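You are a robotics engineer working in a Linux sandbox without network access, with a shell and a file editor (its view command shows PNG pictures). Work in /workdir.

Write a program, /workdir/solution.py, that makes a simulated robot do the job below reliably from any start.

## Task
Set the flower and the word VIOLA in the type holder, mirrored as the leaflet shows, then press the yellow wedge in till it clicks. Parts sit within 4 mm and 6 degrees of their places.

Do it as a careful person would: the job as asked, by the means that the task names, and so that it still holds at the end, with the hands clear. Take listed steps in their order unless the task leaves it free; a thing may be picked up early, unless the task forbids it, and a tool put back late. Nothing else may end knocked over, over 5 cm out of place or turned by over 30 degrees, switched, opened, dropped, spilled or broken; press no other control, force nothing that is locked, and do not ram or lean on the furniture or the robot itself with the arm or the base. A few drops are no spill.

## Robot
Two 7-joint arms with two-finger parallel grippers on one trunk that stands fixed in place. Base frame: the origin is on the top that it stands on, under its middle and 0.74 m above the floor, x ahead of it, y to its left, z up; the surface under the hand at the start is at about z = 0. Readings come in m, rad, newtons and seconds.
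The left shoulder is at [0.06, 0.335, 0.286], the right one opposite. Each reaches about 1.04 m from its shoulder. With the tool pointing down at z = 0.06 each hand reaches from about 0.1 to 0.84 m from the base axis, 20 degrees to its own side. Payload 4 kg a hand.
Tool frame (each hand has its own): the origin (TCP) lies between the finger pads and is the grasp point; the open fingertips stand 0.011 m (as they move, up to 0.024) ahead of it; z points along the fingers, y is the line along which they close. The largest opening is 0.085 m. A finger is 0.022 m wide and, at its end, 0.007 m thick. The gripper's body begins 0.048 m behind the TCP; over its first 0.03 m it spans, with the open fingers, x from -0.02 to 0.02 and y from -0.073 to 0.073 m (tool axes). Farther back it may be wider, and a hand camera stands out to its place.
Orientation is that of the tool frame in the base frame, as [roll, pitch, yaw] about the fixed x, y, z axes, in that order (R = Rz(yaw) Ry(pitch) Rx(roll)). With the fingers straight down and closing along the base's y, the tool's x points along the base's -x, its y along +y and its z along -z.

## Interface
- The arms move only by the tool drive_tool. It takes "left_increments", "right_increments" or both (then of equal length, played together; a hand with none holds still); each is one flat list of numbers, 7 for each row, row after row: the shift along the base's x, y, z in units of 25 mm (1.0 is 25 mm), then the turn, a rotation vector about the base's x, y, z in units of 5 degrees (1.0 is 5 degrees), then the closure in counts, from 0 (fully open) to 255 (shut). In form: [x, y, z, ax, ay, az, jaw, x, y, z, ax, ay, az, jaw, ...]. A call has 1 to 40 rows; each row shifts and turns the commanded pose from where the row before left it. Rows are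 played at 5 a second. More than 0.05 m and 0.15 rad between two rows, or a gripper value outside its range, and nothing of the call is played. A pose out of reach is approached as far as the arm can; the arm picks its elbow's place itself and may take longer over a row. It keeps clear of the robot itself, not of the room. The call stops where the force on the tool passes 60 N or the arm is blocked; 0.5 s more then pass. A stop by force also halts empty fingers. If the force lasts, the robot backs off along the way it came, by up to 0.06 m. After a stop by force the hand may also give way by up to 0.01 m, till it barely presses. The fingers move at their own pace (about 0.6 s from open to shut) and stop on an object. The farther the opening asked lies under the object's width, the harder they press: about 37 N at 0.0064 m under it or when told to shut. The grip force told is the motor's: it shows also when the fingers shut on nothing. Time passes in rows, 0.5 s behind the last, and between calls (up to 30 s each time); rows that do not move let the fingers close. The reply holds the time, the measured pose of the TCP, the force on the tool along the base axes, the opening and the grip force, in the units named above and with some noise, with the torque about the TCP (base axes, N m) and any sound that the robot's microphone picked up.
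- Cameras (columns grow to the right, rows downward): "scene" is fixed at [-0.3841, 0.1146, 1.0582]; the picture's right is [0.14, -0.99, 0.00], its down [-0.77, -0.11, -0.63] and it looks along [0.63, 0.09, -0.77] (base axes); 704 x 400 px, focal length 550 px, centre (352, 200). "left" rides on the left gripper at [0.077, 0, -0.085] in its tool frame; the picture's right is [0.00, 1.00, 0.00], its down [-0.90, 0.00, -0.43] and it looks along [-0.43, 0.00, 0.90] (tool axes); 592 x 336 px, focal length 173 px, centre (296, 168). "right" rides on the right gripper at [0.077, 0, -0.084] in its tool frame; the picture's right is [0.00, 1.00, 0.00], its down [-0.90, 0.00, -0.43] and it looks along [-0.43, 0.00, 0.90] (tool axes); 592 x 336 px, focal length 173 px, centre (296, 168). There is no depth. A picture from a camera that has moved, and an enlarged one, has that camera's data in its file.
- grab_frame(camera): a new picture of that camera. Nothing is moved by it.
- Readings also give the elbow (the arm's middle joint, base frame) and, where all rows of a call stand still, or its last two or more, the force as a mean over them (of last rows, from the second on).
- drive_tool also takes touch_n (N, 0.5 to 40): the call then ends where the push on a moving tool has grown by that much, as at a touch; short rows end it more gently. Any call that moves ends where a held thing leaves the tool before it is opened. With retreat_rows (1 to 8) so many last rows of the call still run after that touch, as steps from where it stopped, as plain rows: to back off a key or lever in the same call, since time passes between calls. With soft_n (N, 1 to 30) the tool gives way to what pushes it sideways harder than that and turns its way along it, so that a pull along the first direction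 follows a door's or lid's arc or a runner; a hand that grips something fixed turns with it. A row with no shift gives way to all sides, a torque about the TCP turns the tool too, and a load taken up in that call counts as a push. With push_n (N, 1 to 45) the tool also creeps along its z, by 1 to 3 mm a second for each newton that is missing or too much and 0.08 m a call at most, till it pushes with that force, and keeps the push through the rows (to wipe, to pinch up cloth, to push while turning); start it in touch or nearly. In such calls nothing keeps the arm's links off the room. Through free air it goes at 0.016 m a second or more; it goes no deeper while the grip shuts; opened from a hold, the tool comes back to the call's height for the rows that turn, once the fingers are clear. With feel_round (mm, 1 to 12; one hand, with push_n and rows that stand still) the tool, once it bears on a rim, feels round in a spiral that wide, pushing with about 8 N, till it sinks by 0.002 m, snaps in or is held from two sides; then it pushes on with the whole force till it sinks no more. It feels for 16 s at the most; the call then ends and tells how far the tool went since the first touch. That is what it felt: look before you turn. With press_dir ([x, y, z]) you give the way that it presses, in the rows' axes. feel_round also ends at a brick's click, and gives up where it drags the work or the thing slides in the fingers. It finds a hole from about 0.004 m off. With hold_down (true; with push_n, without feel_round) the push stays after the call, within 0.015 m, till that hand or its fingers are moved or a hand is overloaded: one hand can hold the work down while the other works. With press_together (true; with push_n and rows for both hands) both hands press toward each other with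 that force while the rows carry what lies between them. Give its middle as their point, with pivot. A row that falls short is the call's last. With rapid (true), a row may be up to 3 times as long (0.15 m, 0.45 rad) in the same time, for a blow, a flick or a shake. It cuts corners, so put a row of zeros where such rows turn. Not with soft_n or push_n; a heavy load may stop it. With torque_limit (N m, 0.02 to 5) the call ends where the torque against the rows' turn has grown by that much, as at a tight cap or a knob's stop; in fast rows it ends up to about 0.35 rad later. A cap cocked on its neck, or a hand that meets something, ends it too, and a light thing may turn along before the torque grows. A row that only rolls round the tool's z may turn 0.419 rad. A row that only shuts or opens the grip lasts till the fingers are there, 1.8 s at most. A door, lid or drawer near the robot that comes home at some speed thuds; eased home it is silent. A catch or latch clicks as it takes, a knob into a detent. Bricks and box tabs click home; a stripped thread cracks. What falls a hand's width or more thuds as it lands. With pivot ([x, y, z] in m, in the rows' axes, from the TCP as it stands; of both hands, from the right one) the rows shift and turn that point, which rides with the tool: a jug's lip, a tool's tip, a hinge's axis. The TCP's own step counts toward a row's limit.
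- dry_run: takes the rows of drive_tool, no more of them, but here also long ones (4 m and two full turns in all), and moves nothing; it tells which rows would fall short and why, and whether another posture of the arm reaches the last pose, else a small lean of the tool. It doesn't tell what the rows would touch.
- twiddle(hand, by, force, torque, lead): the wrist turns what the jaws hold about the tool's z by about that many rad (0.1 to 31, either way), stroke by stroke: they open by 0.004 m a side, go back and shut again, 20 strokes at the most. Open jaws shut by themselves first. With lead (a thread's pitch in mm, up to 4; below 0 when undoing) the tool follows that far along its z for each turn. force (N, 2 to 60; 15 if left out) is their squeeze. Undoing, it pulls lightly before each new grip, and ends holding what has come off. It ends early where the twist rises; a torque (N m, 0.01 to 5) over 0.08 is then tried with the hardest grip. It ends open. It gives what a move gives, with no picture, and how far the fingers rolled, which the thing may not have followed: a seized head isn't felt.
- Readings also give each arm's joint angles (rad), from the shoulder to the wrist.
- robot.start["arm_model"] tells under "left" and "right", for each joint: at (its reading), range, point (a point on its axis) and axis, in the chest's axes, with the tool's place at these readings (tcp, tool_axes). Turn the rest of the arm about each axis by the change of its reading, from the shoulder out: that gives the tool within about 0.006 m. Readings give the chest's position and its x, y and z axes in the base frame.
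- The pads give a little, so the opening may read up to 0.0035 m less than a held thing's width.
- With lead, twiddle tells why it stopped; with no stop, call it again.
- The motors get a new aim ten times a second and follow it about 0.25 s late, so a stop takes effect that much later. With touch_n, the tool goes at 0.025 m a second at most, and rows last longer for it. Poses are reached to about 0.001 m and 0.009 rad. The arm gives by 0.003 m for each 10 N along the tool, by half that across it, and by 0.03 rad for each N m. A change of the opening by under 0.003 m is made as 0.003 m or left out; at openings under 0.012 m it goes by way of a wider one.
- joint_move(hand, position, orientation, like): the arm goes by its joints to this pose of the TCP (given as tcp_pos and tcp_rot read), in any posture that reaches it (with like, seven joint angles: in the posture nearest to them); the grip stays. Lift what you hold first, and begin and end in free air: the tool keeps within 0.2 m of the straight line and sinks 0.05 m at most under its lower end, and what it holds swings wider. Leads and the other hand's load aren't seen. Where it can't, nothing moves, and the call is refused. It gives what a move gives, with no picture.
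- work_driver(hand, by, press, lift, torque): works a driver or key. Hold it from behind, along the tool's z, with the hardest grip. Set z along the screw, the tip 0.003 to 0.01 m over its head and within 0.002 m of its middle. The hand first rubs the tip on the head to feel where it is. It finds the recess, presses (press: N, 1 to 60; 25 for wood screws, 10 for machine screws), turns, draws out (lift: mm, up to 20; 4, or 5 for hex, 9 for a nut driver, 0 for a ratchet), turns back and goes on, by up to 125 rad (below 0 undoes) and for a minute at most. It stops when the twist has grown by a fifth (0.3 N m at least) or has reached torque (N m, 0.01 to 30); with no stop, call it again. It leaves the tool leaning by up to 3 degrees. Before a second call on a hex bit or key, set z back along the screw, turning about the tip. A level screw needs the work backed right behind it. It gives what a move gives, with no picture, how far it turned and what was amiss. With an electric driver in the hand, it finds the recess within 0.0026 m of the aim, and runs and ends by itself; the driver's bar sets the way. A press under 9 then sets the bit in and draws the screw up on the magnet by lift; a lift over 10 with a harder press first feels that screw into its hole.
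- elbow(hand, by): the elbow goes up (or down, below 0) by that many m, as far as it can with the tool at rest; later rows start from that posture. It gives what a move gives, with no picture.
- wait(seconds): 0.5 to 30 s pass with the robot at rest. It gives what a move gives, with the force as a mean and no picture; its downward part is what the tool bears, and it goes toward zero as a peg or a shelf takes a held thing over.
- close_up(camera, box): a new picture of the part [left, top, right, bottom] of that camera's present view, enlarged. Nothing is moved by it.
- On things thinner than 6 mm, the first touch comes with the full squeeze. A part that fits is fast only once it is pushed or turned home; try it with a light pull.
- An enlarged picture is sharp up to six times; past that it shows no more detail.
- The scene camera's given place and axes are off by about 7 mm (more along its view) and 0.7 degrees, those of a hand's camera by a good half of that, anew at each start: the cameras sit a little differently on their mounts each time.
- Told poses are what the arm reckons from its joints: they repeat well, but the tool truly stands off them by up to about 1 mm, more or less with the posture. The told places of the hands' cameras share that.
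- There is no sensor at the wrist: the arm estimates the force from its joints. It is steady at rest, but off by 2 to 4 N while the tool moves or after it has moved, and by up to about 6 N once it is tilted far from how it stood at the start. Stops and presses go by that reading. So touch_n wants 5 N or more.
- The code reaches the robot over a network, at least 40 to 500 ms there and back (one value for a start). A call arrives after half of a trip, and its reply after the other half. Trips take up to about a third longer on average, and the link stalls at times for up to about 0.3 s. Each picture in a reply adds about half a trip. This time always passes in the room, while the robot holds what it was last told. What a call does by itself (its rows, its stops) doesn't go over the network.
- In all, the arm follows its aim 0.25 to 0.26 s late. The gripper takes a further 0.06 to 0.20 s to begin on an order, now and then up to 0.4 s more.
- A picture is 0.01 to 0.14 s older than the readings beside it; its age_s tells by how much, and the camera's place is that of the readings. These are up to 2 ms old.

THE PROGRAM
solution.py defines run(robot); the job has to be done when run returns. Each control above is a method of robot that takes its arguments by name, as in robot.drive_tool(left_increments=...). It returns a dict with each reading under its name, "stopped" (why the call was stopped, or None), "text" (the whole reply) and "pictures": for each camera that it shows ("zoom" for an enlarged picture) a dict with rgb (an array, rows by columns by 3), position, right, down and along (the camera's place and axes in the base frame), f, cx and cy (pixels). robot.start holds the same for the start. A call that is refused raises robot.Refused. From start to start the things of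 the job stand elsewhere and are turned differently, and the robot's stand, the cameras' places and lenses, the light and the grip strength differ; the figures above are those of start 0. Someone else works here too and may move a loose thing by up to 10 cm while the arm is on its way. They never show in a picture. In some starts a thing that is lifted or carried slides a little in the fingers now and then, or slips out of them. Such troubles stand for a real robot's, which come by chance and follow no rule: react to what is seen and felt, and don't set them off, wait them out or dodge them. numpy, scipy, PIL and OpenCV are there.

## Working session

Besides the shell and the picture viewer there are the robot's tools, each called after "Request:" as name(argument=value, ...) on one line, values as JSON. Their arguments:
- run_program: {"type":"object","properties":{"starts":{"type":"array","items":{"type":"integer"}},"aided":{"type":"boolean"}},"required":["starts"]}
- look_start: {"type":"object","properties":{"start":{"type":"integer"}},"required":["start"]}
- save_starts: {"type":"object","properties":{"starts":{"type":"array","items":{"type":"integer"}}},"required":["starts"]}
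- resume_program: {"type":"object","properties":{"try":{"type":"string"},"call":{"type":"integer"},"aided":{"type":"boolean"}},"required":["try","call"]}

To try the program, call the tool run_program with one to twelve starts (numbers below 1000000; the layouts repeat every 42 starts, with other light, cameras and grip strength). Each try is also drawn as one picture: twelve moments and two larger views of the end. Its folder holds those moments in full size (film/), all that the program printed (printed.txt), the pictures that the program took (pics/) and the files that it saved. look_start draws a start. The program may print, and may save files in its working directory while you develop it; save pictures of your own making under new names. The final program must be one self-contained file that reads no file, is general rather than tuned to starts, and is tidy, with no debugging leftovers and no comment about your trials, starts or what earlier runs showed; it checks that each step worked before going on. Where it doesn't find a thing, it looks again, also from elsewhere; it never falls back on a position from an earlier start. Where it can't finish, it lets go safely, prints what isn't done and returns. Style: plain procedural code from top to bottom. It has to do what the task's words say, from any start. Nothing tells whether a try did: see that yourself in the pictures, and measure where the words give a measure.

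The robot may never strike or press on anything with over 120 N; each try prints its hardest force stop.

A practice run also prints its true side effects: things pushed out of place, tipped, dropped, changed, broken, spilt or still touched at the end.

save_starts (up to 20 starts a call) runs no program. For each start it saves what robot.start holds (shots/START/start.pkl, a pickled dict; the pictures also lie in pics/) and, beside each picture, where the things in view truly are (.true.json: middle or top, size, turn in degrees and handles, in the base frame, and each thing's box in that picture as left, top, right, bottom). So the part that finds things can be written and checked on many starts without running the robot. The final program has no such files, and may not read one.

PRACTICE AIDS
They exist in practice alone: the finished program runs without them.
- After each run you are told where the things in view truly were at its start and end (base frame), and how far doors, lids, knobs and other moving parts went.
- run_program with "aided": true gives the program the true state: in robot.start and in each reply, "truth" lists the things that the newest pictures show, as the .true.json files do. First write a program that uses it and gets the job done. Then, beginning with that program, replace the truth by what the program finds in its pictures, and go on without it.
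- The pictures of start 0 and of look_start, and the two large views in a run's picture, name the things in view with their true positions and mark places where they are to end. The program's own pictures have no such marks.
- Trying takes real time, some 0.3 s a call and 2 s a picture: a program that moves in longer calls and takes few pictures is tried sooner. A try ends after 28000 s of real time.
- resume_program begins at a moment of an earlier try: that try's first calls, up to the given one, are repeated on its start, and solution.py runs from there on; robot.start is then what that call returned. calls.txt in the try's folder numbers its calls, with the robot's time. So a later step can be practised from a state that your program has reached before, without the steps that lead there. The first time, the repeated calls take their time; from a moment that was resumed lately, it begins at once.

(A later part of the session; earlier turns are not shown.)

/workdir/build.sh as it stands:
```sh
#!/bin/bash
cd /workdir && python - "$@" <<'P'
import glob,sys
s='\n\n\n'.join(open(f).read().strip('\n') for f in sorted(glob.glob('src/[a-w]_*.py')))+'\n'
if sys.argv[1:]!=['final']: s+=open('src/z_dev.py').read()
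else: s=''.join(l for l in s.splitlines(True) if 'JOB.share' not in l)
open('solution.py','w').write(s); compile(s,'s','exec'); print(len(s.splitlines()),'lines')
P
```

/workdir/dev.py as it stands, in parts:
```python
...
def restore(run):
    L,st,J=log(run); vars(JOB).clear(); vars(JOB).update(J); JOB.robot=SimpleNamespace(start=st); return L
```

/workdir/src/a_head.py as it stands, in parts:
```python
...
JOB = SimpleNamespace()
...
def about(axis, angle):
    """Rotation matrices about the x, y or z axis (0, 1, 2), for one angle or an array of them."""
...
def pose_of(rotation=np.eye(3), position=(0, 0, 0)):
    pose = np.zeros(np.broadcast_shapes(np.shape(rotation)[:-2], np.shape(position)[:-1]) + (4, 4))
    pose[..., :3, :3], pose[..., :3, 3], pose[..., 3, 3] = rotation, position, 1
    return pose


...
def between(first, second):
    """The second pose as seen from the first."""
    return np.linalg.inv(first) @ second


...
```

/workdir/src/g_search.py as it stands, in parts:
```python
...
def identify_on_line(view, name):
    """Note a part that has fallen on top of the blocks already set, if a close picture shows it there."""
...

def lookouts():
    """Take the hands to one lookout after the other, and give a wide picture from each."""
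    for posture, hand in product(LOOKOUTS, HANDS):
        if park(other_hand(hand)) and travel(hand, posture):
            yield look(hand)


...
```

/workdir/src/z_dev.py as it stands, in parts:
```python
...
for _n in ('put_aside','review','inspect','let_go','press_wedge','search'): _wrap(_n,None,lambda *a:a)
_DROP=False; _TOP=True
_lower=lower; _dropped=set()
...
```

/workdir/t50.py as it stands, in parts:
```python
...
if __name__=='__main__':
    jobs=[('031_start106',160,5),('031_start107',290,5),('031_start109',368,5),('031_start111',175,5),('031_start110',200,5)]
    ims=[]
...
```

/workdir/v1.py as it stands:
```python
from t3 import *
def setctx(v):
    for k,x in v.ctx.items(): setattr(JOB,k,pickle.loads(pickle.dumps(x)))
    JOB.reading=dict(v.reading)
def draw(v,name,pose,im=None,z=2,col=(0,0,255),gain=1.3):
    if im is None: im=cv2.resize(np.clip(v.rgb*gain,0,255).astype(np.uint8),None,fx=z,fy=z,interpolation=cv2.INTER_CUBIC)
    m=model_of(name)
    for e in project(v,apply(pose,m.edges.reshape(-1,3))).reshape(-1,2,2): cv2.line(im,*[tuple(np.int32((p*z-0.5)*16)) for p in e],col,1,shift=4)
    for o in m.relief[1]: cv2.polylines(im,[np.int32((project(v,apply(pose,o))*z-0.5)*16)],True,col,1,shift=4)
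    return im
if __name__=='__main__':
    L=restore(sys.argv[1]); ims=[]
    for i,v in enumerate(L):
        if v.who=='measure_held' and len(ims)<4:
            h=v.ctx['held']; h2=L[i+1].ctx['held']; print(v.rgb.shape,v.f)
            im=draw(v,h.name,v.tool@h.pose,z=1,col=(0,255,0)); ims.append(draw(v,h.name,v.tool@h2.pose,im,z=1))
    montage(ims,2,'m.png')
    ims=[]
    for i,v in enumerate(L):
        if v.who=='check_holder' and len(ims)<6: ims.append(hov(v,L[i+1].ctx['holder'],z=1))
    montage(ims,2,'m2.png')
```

```bash
cd /workdir; python sm.py 033 | sed -E 's/>inspect( ok\([^)]*\)){7}/>inspect7/; s/>inspect( ok\([^)]*\))*/>insp/g' | grep -E 'start|FORCE|SLIP' | cut -c1-500; grep identify_on_line runs/033*/out.txt | cut -c14-150
```

```text
033_start112  fr0:-1.1/0.33 Vr0:-0.1/-0.33 Ir0:0.2/-0.33 Ol30:-0.3/-0.6 Lr0:0.4/0.0
  219:A[rx 20>20] h-1.3 261:[r 0] >FORCEDROP noseat 293:[rx 0 BLIND45] >put_aside h0.3 >review >insp 332:[r 0] h0.3 ok(0.0)
033_start113  fl0:-0.4/-0.0 Vl-10:-0.6/-1.38 Il0:1.4/-0.0 Ol-30:-0.1/0.4 Ll0:0.1/0.0
  203:A[l 20] >FORCEDROP noseat 248:[lx 0 BLIND45] DQ >put_aside SLIP notravel nodown >review >insp 279:[l -40>50] h0.6 316:[l 20] notake 318:[l 0] h-0.2 ok(-0.33)
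033_start114  fl10:-0.2/0.0 Vl0:2.2/0.0 Il0:-0.0/0.0
  276:w[r -40>50] h1.1 326:[l 0] SLIP notravel noseat 352:[l 0] >FORCEDROP noseat 381:[lx 0 BLIND45] >put_aside h-0.7 >review >insp 423:[l 0] SLIP notravel noseat 443:[l 0] h0.9 ok(0.0) >press_wedge {['heard: snap']} >insp7 >let_go END t485.4 cpu53
033_start115 
  179:O[l 0] >FORCEDROP noseat NOFIT 207:[rx 0 BLIND45] >put_aside h0.3 >review >insp 246:[l 0] h-0.5 ok(-0.33) Ll0:-0.1/-0.33 Al0:-0.3/-0.0
033_start116  fl20:-0.2/0.0
  88:V[r 0] DQ SLIP notravel noseat 120:[r 0] h0.4 ok(0.33) Ir0:-0.4/-0.34
  259:A[r 0] >FORCEDROP noseat 300:[rx 15 BLIND45] >put_aside h1.4 >review >insp 355:[l -10] h0.0 ok(-0.35)
033_start117  fl-10:0.3/0.0 Vl10:-0.2/0.32 Il20:-0.6/-0.0
  124:O[l 20] >FORCEDROP noseat NOFIT 153:[lx 15 BLIND45] >put_aside h0.7 >review >insp 198:[l 20] h-0.0 ok(0.0) Lr30:-2.1/0.0 Al-10:-1.0/-0.35
033_start118  fl-20:-0.5/0.0 Vr0:-1.2/-0.0 Ir0:0.1/-0.34 Ol0:-0.5/-0.33 Ll0:-0.2/0.33 Ar0:-0.4/-0.33
  254:w[l -40>50] SLIP notravel nodown 284:[rx -40>50] h8.9 330:[l -10] SLIP notravel noseat 353:[l -10>-10] h-0.1 381:[l 50>-40] h-0.4 421:[l -10] >FORCEDROP noseat 450:[rx 15 BLIND45] >put_aside h-6.6 >review >insp 498:[l -40>50] h2.6 545:[l 0] slid(0.5,-3.5,3) h1.1 ok(0.0) >press_wedge {['heard: snap']} >insp7 >let_go END t591.3 cpu70
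033_start119  fl0:-0.3/0.0 Vl0:-0.6/-0.33 Il0:1.1/-0.64 Ol0:-0.8/-0.33 Ll0:-0.4/-0.32
  177:A[l -10] notake 195:[l 0] notake 197:[l -10] >FORCEDROP noseat 224:[lx 0 BLIND45] >put_aside h0.8 >review >insp 258:[l 0] h0.4 ok(-0.33)
t112/out.txt: 292.9 identify_on_line ('A', '(208.7 167.5 54.8|-0.0 -0.0 -98.3)', 'TE(1.7 0.5|-0.3) z56.0') cpu 3.1
t112/out.txt: 305.7 identify_on_line ('A', '(207.6 168.7 54.8|0.0 -0.0 -97.6)', 'TE(0.6 1.7|0.4) z56.0') cpu 3.2
t113/out.txt: 247.9 identify_on_line ('A', '(295.2 495.1 53.5|24.2 90.0 0.0)', 'TE(1.2 1.1|-20.2) z53.0') cpu 3.3
t113/out.txt: 260.0 identify_on_line ('A', '(293.7 493.6 53.5|23.6 90.0 0.0)', 'TE(-0.3 -0.4|-19.6) z53.0') cpu 2.9
t114/out.txt: 380.7 identify_on_line ('wedge', '(172.3 -95.0 56.8|90.0 0.0 73.9)', 'TE(1.3 -3.0|-86.0) z58.0') cpu 4.0
t114/out.txt: 394.8 identify_on_line ('wedge', '(169.7 -94.0 57.8|0.0 0.0 73.8)', 'TE(-1.3 -2.0|0.8) z58.0') cpu 3.5
t115/out.txt: 207.3 identify_on_line ('O', '(219.9 -5.5 54.8|0.0 -0.0 -105.8)', 'TE(0.9 -0.5|0.2) z56.0') 
t115/out.txt: 220.3 identify_on_line ('O', '(219.7 -4.9 54.8|-0.0 -0.0 -106.8)', 'TE(0.7 0.1|-0.8) z56.0') 
t116/out.txt: 300.2 identify_on_line ('A', '(294.0 255.6 54.8|-0.0 -0.0 -129.1)', 'TE(2.0 -0.4|-0.1) z56.0') cpu 3.1
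t116/out.txt: 316.7 identify_on_line ('A', '(293.1 257.3 54.8|-0.0 0.0 -128.9)', 'TE(1.1 1.3|0.1) z56.0') cpu 3.0
t117/out.txt: 153.2 identify_on_line ('O', '(326.5 355.0 54.8|-0.0 -0.0 -32.1)', 'TE(1.5 3.0|0.9) z56.0') 
t117/out.txt: 167.6 identify_on_line ('O', '(324.5 353.0 54.8|0.0 0.0 -33.3)', 'TE(-0.5 1.0|-0.3) z56.0') 
t118/out.txt: 449.9 identify_on_line ('wedge', '(302.7 252.4 50.7|111.8 -90.0 0.0)', 'TE(2.7 -0.6|13.8) z51.0') cpu 3.5
t118/out.txt: 466.1 identify_on_line ('wedge', '(299.9 254.2 50.7|33.7 -90.0 0.0)', 'TE(-0.1 1.2|-64.3) z51.0') cpu 3.7
t119/out.txt: 223.8 identify_on_line ('A', '(245.5 -101.8 54.8|-0.0 -0.0 -73.6)', 'TE(1.5 0.2|0.4) z56.0') cpu 3.2
t119/out.txt: 235.3 identify_on_line ('A', '(243.7 -103.0 54.8|0.0 0.0 -74.9)', 'TE(-0.3 -1.0|-0.9) z56.0') cpu 3.1
```

```bash
cd /workdir; cat > t52.py <<'P'
from v1 import *
import warnings
L=restore('031_start106'); rng=np.random.default_rng(0); worst=0
V=[v for v in L if v.who=='lookouts']; print(len(V))
for k in range(140):
    v=V[k%len(V)]; setctx(v); JOB.set=['flower']; JOB.places={}
    w=SimpleNamespace(**vars(v)); w.f=v.f*6; 
    # put the holder near the camera's horizon for half of the cases
    best=None
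    for _ in range(400 if k%2 else 1):
        H=pose_of(about(2,rng.uniform(0,6.3)),[rng.uniform(-0.1,0.7),rng.uniform(-0.9,0.9),0]); d=between(v.pose,H@pose_of(position=(0.056,0,0.055)))[2,3]
        tgt=rng.choice([0,-0.05,0.02])
        if best is None or abs(d-tgt)<best[0]: best=(abs(d-tgt),H,d)
    JOB.holder=best[1]; t=time.time()
    with warnings.catch_warnings(record=True) as W:
        warnings.simplefilter('always')
        try: identify_on_line(w,'V'); e=''
        except Exception as x: e=repr(x)[:150]
    t=time.time()-t
    if e or t>3 or W or JOB.places: print(k,v.name,round(best[2],4),round(t,1),e,[str(x.message)[:50] for x in W][:2],list(JOB.places),flush=True)
P
ulimit -v 8000000; timeout 500 python t52.py
```

```text
8
```

```bash
cd /workdir; sed -i 's/_TOP=True/_TOP=False/' src/z_dev.py; ./build.sh final; awk 'length>120' solution.py | wc -l; grep -n -i -E 'truth|dbg|pickle|open\(|JOB.share|TODO|start [0-9]|trial[^s]' solution.py; python -m pyflakes solution.py 2>&1 | head; python - <<'P'
import re
s=open('/workdir/solution.py').read()
for n in re.findall(r'^def (\w+)',s,re.M)+re.findall(r'\b([A-Z][A-Z_]{2,})\b(?=[, A-Z_]*=)',s):
    if len(re.findall(r'\b'+n+r'\b',s))<2: print('unused',n)
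P
cp solution.py /tmp/solution_final_v2.py; md5sum solution.py
```

```text
1479 lines
0
python3.13: No module named pyflakes
unused run
292f5700000e09b70755fa09c7b83e51  solution.py
```

Request:
run_program(starts=[1000,1001,1002,1003,1004,1005,1006,1007,1008,1009,1010,1011])

```text
start 1000: the program ran to its end; ended at 361 s after 259 calls; force stops 0; side effects: none; picture: runs/034_start1000/film.png
truly, at the start (base frame, m): type holder middle [0.296, 0.242, 0.014], turned -135.0 degrees; flower block middle [0.272, 0.435, 0.013], turned -177.0 degrees; letter v block middle [0.221, 0.298, 0.013], turned -166.0 degrees; letter i block middle [0.398, 0.227, 0.013], turned 179.0 degrees; letter o block middle [0.508, 0.374, 0.013], turned -136.0 degrees; letter l block middle [0.394, 0.168, 0.013], turned -116.0 degrees; letter a block middle [0.246, 0.352, 0.013], turned 164.0 degrees; yellow wedge middle [0.483, 0.202, 0.008], turned -160.0 degrees; letter t block middle [0.437, 0.397, 0.013], turned -131.0 degrees; leaflet middle [0.594, 0.039, 0.133], turned -144.0 degrees; letter f block middle [0.14, 0.1, 0.013], turned -141.0 degrees
truly, at the end (base frame, m): type holder middle [0.296, 0.242, 0.014], turned -135.0 degrees; flower block middle [0.256, 0.202, 0.029], turned -135.0 degrees; letter v block middle [0.271, 0.217, 0.029], turned -135.0 degrees; letter i block middle [0.283, 0.229, 0.029], turned -135.0 degrees; letter o block middle [0.295, 0.241, 0.029], turned -135.0 degrees; letter l block middle [0.31, 0.256, 0.029], turned -135.0 degrees; letter a block middle [0.324, 0.27, 0.029], turned -134.0 degrees; yellow wedge middle [0.337, 0.284, 0.031], turned 46.0 degrees
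The flower slipped out of the fingers and is sought again.
The wedge slipped out of the fingers and is sought again.
The line is set and the wedge has clicked.

start 1001: the program ran to its end; ended at 376 s after 246 calls; force stops 0; side effects: none; picture: runs/034_start1001/film.png
truly, at the start (base frame, m): type holder middle [0.238, -0.12, 0.014], turned -90.0 degrees; flower block middle [0.353, -0.03, 0.013], turned 60.0 degrees; letter v block middle [0.308, 0.182, 0.013], turned -69.0 degrees; letter i block middle [0.268, -0.269, 0.013], turned 115.0 degrees; letter l block middle [0.148, -0.158, 0.013], turned -12.0 degrees; letter a block middle [0.164, -0.248, 0.013], turned -108.0 degrees; yellow wedge middle [0.37, -0.19, 0.008], turned 83.0 degrees; leaflet middle [0.597, -0.049, 0.133], turned -88.0 degrees; letter f block middle [0.228, -0.33, 0.013], turned -96.0 degrees; letter t block middle [0.228, 0.09, 0.013], turned -86.0 degrees
truly, at the end (base frame, m): type holder middle [0.238, -0.12, 0.014], turned -90.0 degrees; flower block middle [0.238, -0.176, 0.029], turned -90.0 degrees; letter v block middle [0.238, -0.155, 0.029], turned -90.0 degrees; letter i block middle [0.238, -0.138, 0.029], turned 90.0 degrees; letter o block middle [0.238, -0.121, 0.029], turned 90.0 degrees; letter l block middle [0.238, -0.101, 0.029], turned -90.0 degrees; letter a block middle [0.238, -0.081, 0.029], turned -90.0 degrees; yellow wedge middle [0.238, -0.061, 0.031], turned -91.0 degrees
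The wedge slipped out of the fingers and is sought again.
The line is set and the wedge has clicked.

start 1002: the program ran to its end; ended at 358 s after 225 calls; force stops 0; side effects: none; picture: runs/034_start1002/film.png
truly, at the start (base frame, m): type holder middle [0.346, -0.053, 0.014], turned -165.0 degrees; flower block middle [0.207, 0.083, 0.013], turned 23.0 degrees; letter v block middle [0.097, 0.117, 0.013], turned 174.0 degrees; letter i block middle [0.251, 0.079, 0.013], turned -3.0 degrees; letter o block middle [0.181, -0.077, 0.013], turned 82.0 degrees; letter l block middle [0.357, -0.171, 0.013], turned -70.0 degrees; letter a block middle [0.163, -0.149, 0.013], turned -92.0 degrees; yellow wedge middle [0.398, 0.146, 0.008], turned -176.0 degrees; leaflet middle [0.629, -0.005, 0.133], turned -89.0 degrees; letter t block middle [0.228, 0.19, 0.013], turned -86.0 degrees; letter f block middle [0.228, -0.23, 0.013], turned -96.0 degrees
truly, at the end (base frame, m): type holder middle [0.346, -0.053, 0.014], turned -165.0 degrees; flower block middle [0.291, -0.067, 0.029], turned -165.0 degrees; letter v block middle [0.312, -0.062, 0.029], turned -165.0 degrees; letter i block middle [0.328, -0.057, 0.029], turned 15.0 degrees; letter o block middle [0.345, -0.053, 0.029], turned 15.0 degrees; letter l block middle [0.364, -0.048, 0.029], turned -165.0 degrees; letter a block middle [0.383, -0.044, 0.029], turned -165.0 degrees; yellow wedge middle [0.403, -0.038, 0.031], turned 15.0 degrees
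The line is set and the wedge has clicked.

start 1003: the program ran to its end; ended at 335 s after 211 calls; force stops 0; side effects: none; picture: runs/034_start1003/film.png
truly, at the start (base frame, m): type holder middle [0.183, -0.04, 0.014], turned -155.0 degrees; flower block middle [0.338, -0.074, 0.013], turned 120.0 degrees; letter v block middle [0.149, 0.1, 0.013], turned -83.0 degrees; letter i block middle [0.234, -0.139, 0.013], turned -95.0 degrees; letter o block middle [0.261, 0.145, 0.013], turned -41.0 degrees; letter l block middle [0.21, -0.268, 0.013], turned -86.0 degrees; letter a block middle [0.292, -0.227, 0.013], turned 62.0 degrees; yellow wedge middle [0.319, 0.11, 0.008], turned 165.0 degrees; leaflet middle [0.584, 0.016, 0.133], turned -96.0 degrees; letter t block middle [0.228, 0.19, 0.013], turned -86.0 degrees; letter f block middle [0.228, -0.23, 0.013], turned -96.0 degrees
truly, at the end (base frame, m): type holder middle [0.183, -0.04, 0.014], turned -155.0 degrees; flower block middle [0.132, -0.063, 0.029], turned -155.0 degrees; letter v block middle [0.152, -0.055, 0.029], turned -155.0 degrees; letter i block middle [0.166, -0.047, 0.029], turned -155.0 degrees; letter o block middle [0.183, -0.04, 0.029], turned 25.0 degrees; letter l block middle [0.201, -0.032, 0.029], turned -155.0 degrees; letter a block middle [0.218, -0.023, 0.029], turned -155.0 degrees; yellow wedge middle [0.237, -0.015, 0.031], turned -155.0 degrees
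The line is set and the wedge has clicked.

start 1004: the program ran to its end; ended at 426 s after 234 calls; force stops 0; side effects: none; picture: runs/034_start1004/film.png
truly, at the start (base frame, m): type holder middle [0.244, 0.022, 0.014], turned -88.0 degrees; flower block middle [0.28, 0.197, 0.013], turned -44.0 degrees; letter v block middle [0.068, 0.14, 0.013], turned 106.0 degrees; letter i block middle [0.4, 0.015, 0.013], turned 127.0 degrees; letter o block middle [0.378, 0.13, 0.013], turned 175.0 degrees; letter l block middle [0.182, -0.128, 0.013], turned -160.0 degrees; letter a block middle [0.286, -0.146, 0.013], turned 116.0 degrees; yellow wedge middle [0.124, 0.005, 0.008], turned 15.0 degrees; leaflet middle [0.561, -0.008, 0.133], turned -82.0 degrees; letter f block middle [0.228, -0.23, 0.013], turned -96.0 degrees; letter t block middle [0.228, 0.19, 0.013], turned -86.0 degrees
truly, at the end (base frame, m): type holder middle [0.244, 0.022, 0.014], turned -88.0 degrees; flower block middle [0.247, -0.034, 0.029], turned -88.0 degrees; letter v block middle [0.246, -0.013, 0.029], turned -88.0 degrees; letter i block middle [0.245, 0.004, 0.029], turned 92.0 degrees; letter o block middle [0.244, 0.021, 0.029], turned -88.0 degrees; letter l block middle [0.244, 0.041, 0.029], turned -88.0 degrees; letter a block middle [0.243, 0.061, 0.029], turned -88.0 degrees; yellow wedge middle [0.242, 0.081, 0.031], turned 93.0 degrees
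The line is set and the wedge has clicked.

start 1005: the program ran to its end; ended at 348 s after 229 calls; force stops 0; side effects: none; picture: runs/034_start1005/film.png
truly, at the start (base frame, m): type holder middle [0.209, 0.082, 0.014], turned -59.0 degrees; flower block middle [0.353, 0.145, 0.013], turned 153.0 degrees; letter v block middle [0.375, 0.207, 0.013], turned -45.0 degrees; letter i block middle [0.052, 0.211, 0.013], turned -112.0 degrees; letter o block middle [0.282, 0.234, 0.013], turned 176.0 degrees; letter l block middle [0.258, -0.215, 0.013], turned -174.0 degrees; letter a block middle [0.394, 0.007, 0.013], turned 127.0 degrees; yellow wedge middle [0.375, 0.082, 0.008], turned -40.0 degrees; letter f block middle [0.228, -0.13, 0.013], turned -96.0 degrees; letter t block middle [0.228, 0.29, 0.013], turned -86.0 degrees; leaflet middle [0.603, 0.205, 0.133], turned -84.0 degrees
truly, at the end (base frame, m): type holder middle [0.209, 0.082, 0.014], turned -59.0 degrees; flower block middle [0.238, 0.033, 0.029], turned -59.0 degrees; letter v block middle [0.227, 0.052, 0.029], turned -59.0 degrees; letter i block middle [0.218, 0.066, 0.029], turned 121.0 degrees; letter o block middle [0.209, 0.081, 0.029], turned 121.0 degrees; letter l block middle [0.199, 0.098, 0.029], turned -59.0 degrees; letter a block middle [0.189, 0.115, 0.029], turned -59.0 degrees; yellow wedge middle [0.179, 0.133, 0.031], turned 121.0 degrees
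The A slipped out of the fingers and is sought again.
The line is set and the wedge has clicked.

start 1006: the program ran to its end; ended at 352 s after 226 calls; force stops 0; side effects: none; picture: runs/034_start1006/film.png
truly, at the start (base frame, m): type holder middle [0.238, -0.12, 0.014], turned -90.0 degrees; flower block middle [0.368, -0.135, 0.013], turned 30.0 degrees; letter v block middle [0.334, -0.068, 0.013], turned -100.0 degrees; letter i block middle [0.407, -0.379, 0.013], turned 119.0 degrees; letter o block middle [0.299, 0.152, 0.013], turned -66.0 degrees; letter l block middle [0.408, 0.021, 0.013], turned -17.0 degrees; letter a block middle [0.167, -0.142, 0.013], turned -111.0 degrees; yellow wedge middle [0.333, -0.206, 0.008], turned -136.0 degrees; leaflet middle [0.56, -0.122, 0.133], turned -86.0 degrees; letter t block middle [0.228, 0.09, 0.013], turned -86.0 degrees; letter f block middle [0.228, -0.33, 0.013], turned -96.0 degrees
truly, at the end (base frame, m): type holder middle [0.238, -0.12, 0.014], turned -90.0 degrees; flower block middle [0.238, -0.176, 0.029], turned -90.0 degrees; letter v block middle [0.238, -0.155, 0.029], turned -90.0 degrees; letter i block middle [0.238, -0.138, 0.029], turned 90.0 degrees; letter o block middle [0.238, -0.121, 0.029], turned -90.0 degrees; letter l block middle [0.238, -0.101, 0.029], turned -90.0 degrees; letter a block middle [0.238, -0.082, 0.029], turned -90.0 degrees; yellow wedge middle [0.238, -0.061, 0.031], turned -89.0 degrees
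The line is set and the wedge has clicked.

start 1007: the program ran to its end; ended at 385 s after 206 calls; force stops 0; side effects: none; picture: runs/034_start1007/film.png
truly, at the start (base frame, m): type holder middle [0.419, -0.028, 0.014], turned 177.0 degrees; flower block middle [0.183, -0.105, 0.013], turned -76.0 degrees; letter v block middle [0.311, 0.217, 0.013], turned 141.0 degrees; letter i block middle [0.263, -0.125, 0.013], turned -56.0 degrees; letter o block middle [0.189, -0.164, 0.013], turned 97.0 degrees; letter l block middle [0.19, 0.005, 0.013], turned 54.0 degrees; letter a block middle [0.269, -0.025, 0.013], turned 118.0 degrees; yellow wedge middle [0.297, 0.086, 0.008], turned -158.0 degrees; leaflet middle [0.651, -0.02, 0.133], turned -91.0 degrees; letter t block middle [0.228, 0.19, 0.013], turned -86.0 degrees; letter f block middle [0.228, -0.23, 0.013], turned -96.0 degrees
truly, at the end (base frame, m): type holder middle [0.419, -0.028, 0.014], turned 177.0 degrees; flower block middle [0.362, -0.025, 0.029], turned 177.0 degrees; letter v block middle [0.384, -0.027, 0.029], turned 177.0 degrees; letter i block middle [0.4, -0.027, 0.029], turned -3.0 degrees; letter o block middle [0.418, -0.028, 0.029], turned 177.0 degrees; letter l block middle [0.438, -0.029, 0.029], turned 177.0 degrees; letter a block middle [0.457, -0.03, 0.029], turned 177.0 degrees; yellow wedge middle [0.478, -0.032, 0.031], turned -3.0 degrees
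The line is set and the wedge has clicked.

start 1008: the program ran to its end; ended at 354 s after 224 calls; force stops 0; side effects: none; picture: runs/034_start1008/film.png
truly, at the start (base frame, m): type holder middle [0.308, 0.234, 0.014], turned -132.0 degrees; flower block middle [0.416, 0.234, 0.013], turned 175.0 degrees; letter v block middle [0.363, 0.163, 0.013], turned 55.0 degrees; letter i block middle [0.286, 0.096, 0.013], turned -150.0 degrees; letter o block middle [0.461, 0.166, 0.013], turned 60.0 degrees; letter l block middle [0.185, 0.266, 0.013], turned 13.0 degrees; letter a block middle [0.21, 0.057, 0.013], turned -108.0 degrees; yellow wedge middle [0.374, 0.421, 0.008], turned -67.0 degrees; leaflet middle [0.567, 0.051, 0.133], turned -140.0 degrees; letter t block middle [0.437, 0.397, 0.013], turned -131.0 degrees; letter f block middle [0.14, 0.1, 0.013], turned -141.0 degrees
truly, at the end (base frame, m): type holder middle [0.308, 0.234, 0.014], turned -132.0 degrees; flower block middle [0.271, 0.192, 0.029], turned -132.0 degrees; letter v block middle [0.285, 0.208, 0.029], turned -132.0 degrees; letter i block middle [0.296, 0.22, 0.029], turned -132.0 degrees; letter o block middle [0.308, 0.233, 0.029], turned 48.0 degrees; letter l block middle [0.321, 0.248, 0.029], turned -131.0 degrees; letter a block middle [0.334, 0.263, 0.029], turned -131.0 degrees; yellow wedge middle [0.348, 0.278, 0.031], turned 49.0 degrees
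The line is set and the wedge has clicked.

start 1009: the program ran to its end; ended at 402 s after 248 calls; force stops 0; side effects: none; picture: runs/034_start1009/film.png
truly, at the start (base frame, m): type holder middle [0.293, 0.128, 0.014], turned 37.0 degrees; flower block middle [0.359, 0.335, 0.013], turned 13.0 degrees; letter v block middle [0.2, 0.324, 0.013], turned 129.0 degrees; letter i block middle [0.317, 0.368, 0.013], turned -40.0 degrees; letter o block middle [0.383, 0.252, 0.013], turned 35.0 degrees; letter l block middle [0.239, 0.232, 0.013], turned -123.0 degrees; letter a block middle [0.083, 0.142, 0.013], turned -68.0 degrees; yellow wedge middle [0.23, 0.403, 0.008], turned -9.0 degrees; leaflet middle [0.604, 0.063, 0.133], turned -129.0 degrees; letter t block middle [0.437, 0.398, 0.013], turned -131.0 degrees; letter f block middle [0.14, 0.1, 0.013], turned -141.0 degrees
truly, at the end (base frame, m): type holder middle [0.293, 0.128, 0.014], turned 37.0 degrees; flower block middle [0.338, 0.161, 0.029], turned 37.0 degrees; letter v block middle [0.321, 0.148, 0.029], turned 37.0 degrees; letter i block middle [0.308, 0.139, 0.029], turned -143.0 degrees; letter o block middle [0.294, 0.128, 0.029], turned 37.0 degrees; letter l block middle [0.277, 0.117, 0.029], turned 37.0 degrees; letter a block middle [0.262, 0.105, 0.029], turned 37.0 degrees; yellow wedge middle [0.245, 0.093, 0.031], turned -144.0 degrees
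The line is set and the wedge has clicked.

start 1010: the program ran to its end; ended at 420 s after 223 calls; force stops 0; side effects: none; picture: runs/034_start1010/film.png
truly, at the start (base frame, m): type holder middle [0.153, -0.058, 0.014], turned -92.0 degrees; flower block middle [0.378, -0.002, 0.013], turned -21.0 degrees; letter v block middle [0.257, 0.09, 0.013], turned -11.0 degrees; letter i block middle [0.086, -0.249, 0.013], turned 154.0 degrees; letter o block middle [0.239, -0.258, 0.013], turned -34.0 degrees; letter l block middle [0.157, -0.379, 0.013], turned -145.0 degrees; letter a block middle [0.289, -0.061, 0.013], turned -156.0 degrees; yellow wedge middle [0.238, -0.176, 0.008], turned 0.0 degrees; leaflet middle [0.546, -0.091, 0.133], turned -84.0 degrees
truly, at the end (base frame, m): type holder middle [0.153, -0.058, 0.014], turned -92.0 degrees; flower block middle [0.15, -0.115, 0.029], turned -92.0 degrees; letter v block middle [0.151, -0.093, 0.029], turned -92.0 degrees; letter i block middle [0.152, -0.077, 0.029], turned 88.0 degrees; letter o block middle [0.153, -0.059, 0.029], turned -93.0 degrees; letter l block middle [0.154, -0.039, 0.029], turned -93.0 degrees; letter a block middle [0.155, -0.02, 0.029], turned -93.0 degrees; yellow wedge middle [0.155, 0.001, 0.031], turned 87.0 degrees
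The line is set and the wedge has clicked.

start 1011: the program ran to its end; ended at 463 s after 299 calls; force stops 0; side effects: none; picture: runs/034_start1011/film.png
truly, at the start (base frame, m): type holder middle [0.14, 0.035, 0.014], turned -89.0 degrees; flower block middle [0.181, 0.292, 0.013], turned -130.0 degrees; letter v block middle [0.243, 0.071, 0.013], turned 16.0 degrees; letter i block middle [0.23, 0.001, 0.013], turned -117.0 degrees; letter o block middle [0.367, 0.179, 0.013], turned -47.0 degrees; letter l block middle [0.272, -0.189, 0.013], turned 74.0 degrees; letter a block middle [0.163, -0.108, 0.013], turned 92.0 degrees; yellow wedge middle [0.38, 0.118, 0.008], turned -131.0 degrees; leaflet middle [0.548, -0.03, 0.133], turned -85.0 degrees; letter f block middle [0.228, -0.23, 0.013], turned -96.0 degrees; letter t block middle [0.228, 0.19, 0.013], turned -86.0 degrees
truly, at the end (base frame, m): type holder middle [0.14, 0.035, 0.014], turned -89.0 degrees; flower block middle [0.141, -0.022, 0.029], turned -89.0 degrees; letter v block middle [0.141, 0.0, 0.029], turned -89.0 degrees; letter i block middle [0.14, 0.016, 0.029], turned -89.0 degrees; letter o block middle [0.14, 0.034, 0.029], turned -89.0 degrees; letter l block middle [0.139, 0.054, 0.029], turned -88.0 degrees; letter a block middle [0.139, 0.073, 0.029], turned -87.0 degrees; yellow wedge middle [0.139, 0.094, 0.031], turned -89.0 degrees
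The L slipped out of the fingers and is sought again.
The wedge slipped out of the fingers and is sought again.
The wedge slipped out of the fingers and is sought again.
The line is set and the wedge has clicked.
```

View /workdir/runs/034_start1011/film.png

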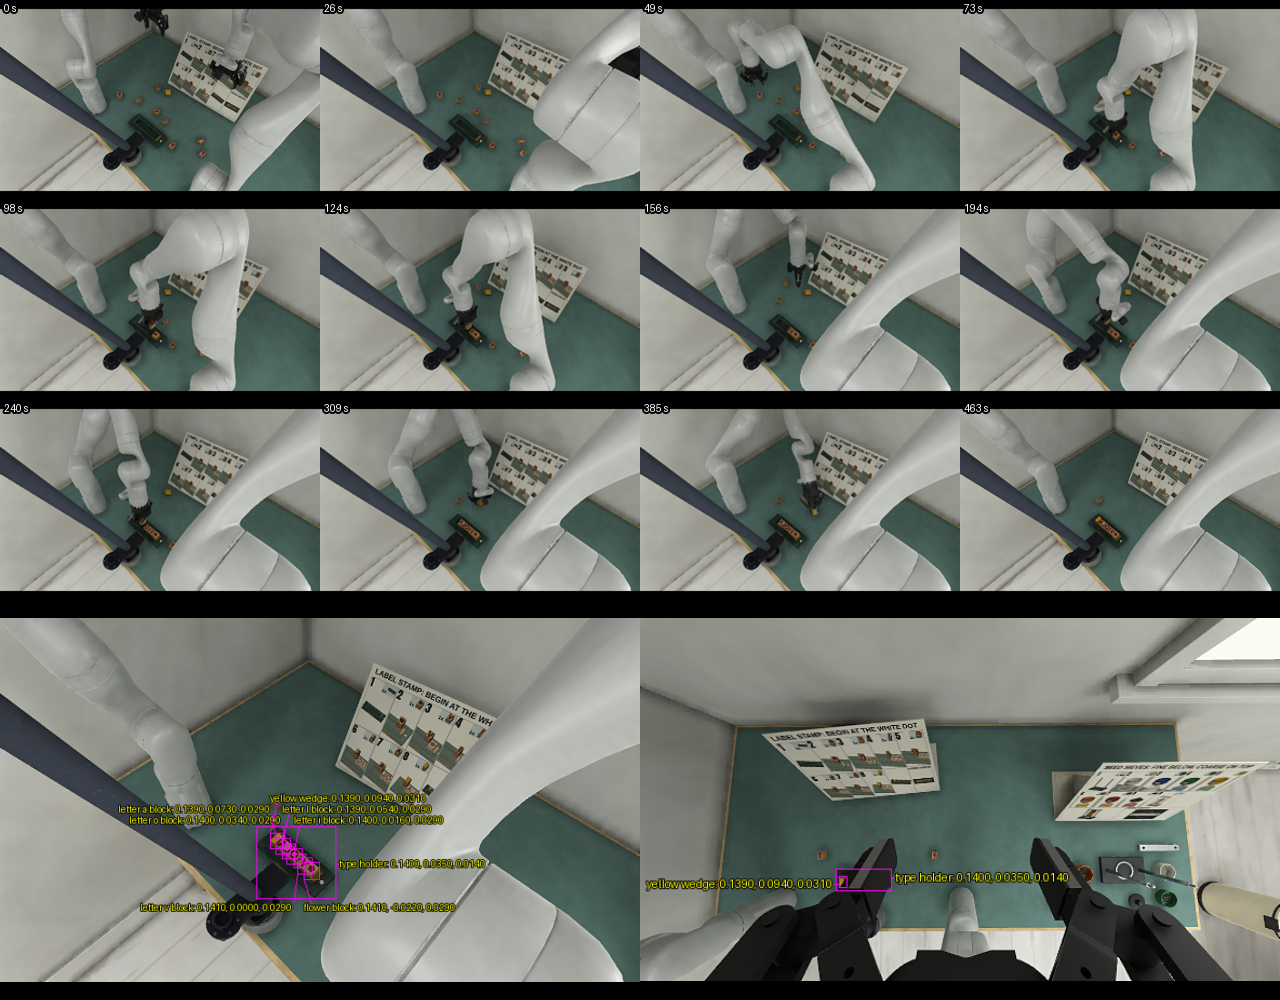

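```bash
cd /workdir; ls runs/034_start1011 runs/034_start1011/film; ls runs/034_start1011/pics | tail -4; cat > fin.py <<'P'
import sys,glob,cv2,numpy as np
ims=[]
for d in sorted(glob.glob(f'runs/{sys.argv[1]}_*')):
    f=sorted(p for p in glob.glob(d+'/pics/*.png') if 'zoom' in p)[-1]
    im=cv2.resize(cv2.imread(f),(444,252)); cv2.putText(im,d.split('start')[1],(3,18),0,0.6,(0,255,255),2); ims.append(im)
while len(ims)%3: ims.append(ims[0]*0)
cv2.imwrite('m.png',np.vstack([np.hstack(ims[i:i+3]) for i in range(0,len(ims),3)]))
P
python fin.py 034
```

```text
runs/034_start1011:
calls.txt
film
film.png
pics
printed.txt
solution.py

runs/034_start1011/film:
00_0s.png
01_26s.png
02_49s.png
03_73s.png
04_98s.png
05_124s.png
06_156s.png
07_194s.png
08_240s.png
09_309s.png
10_385s.png
11_463s.png
338_left.json
338_left.png
339_zoom.json
339_zoom.png
```

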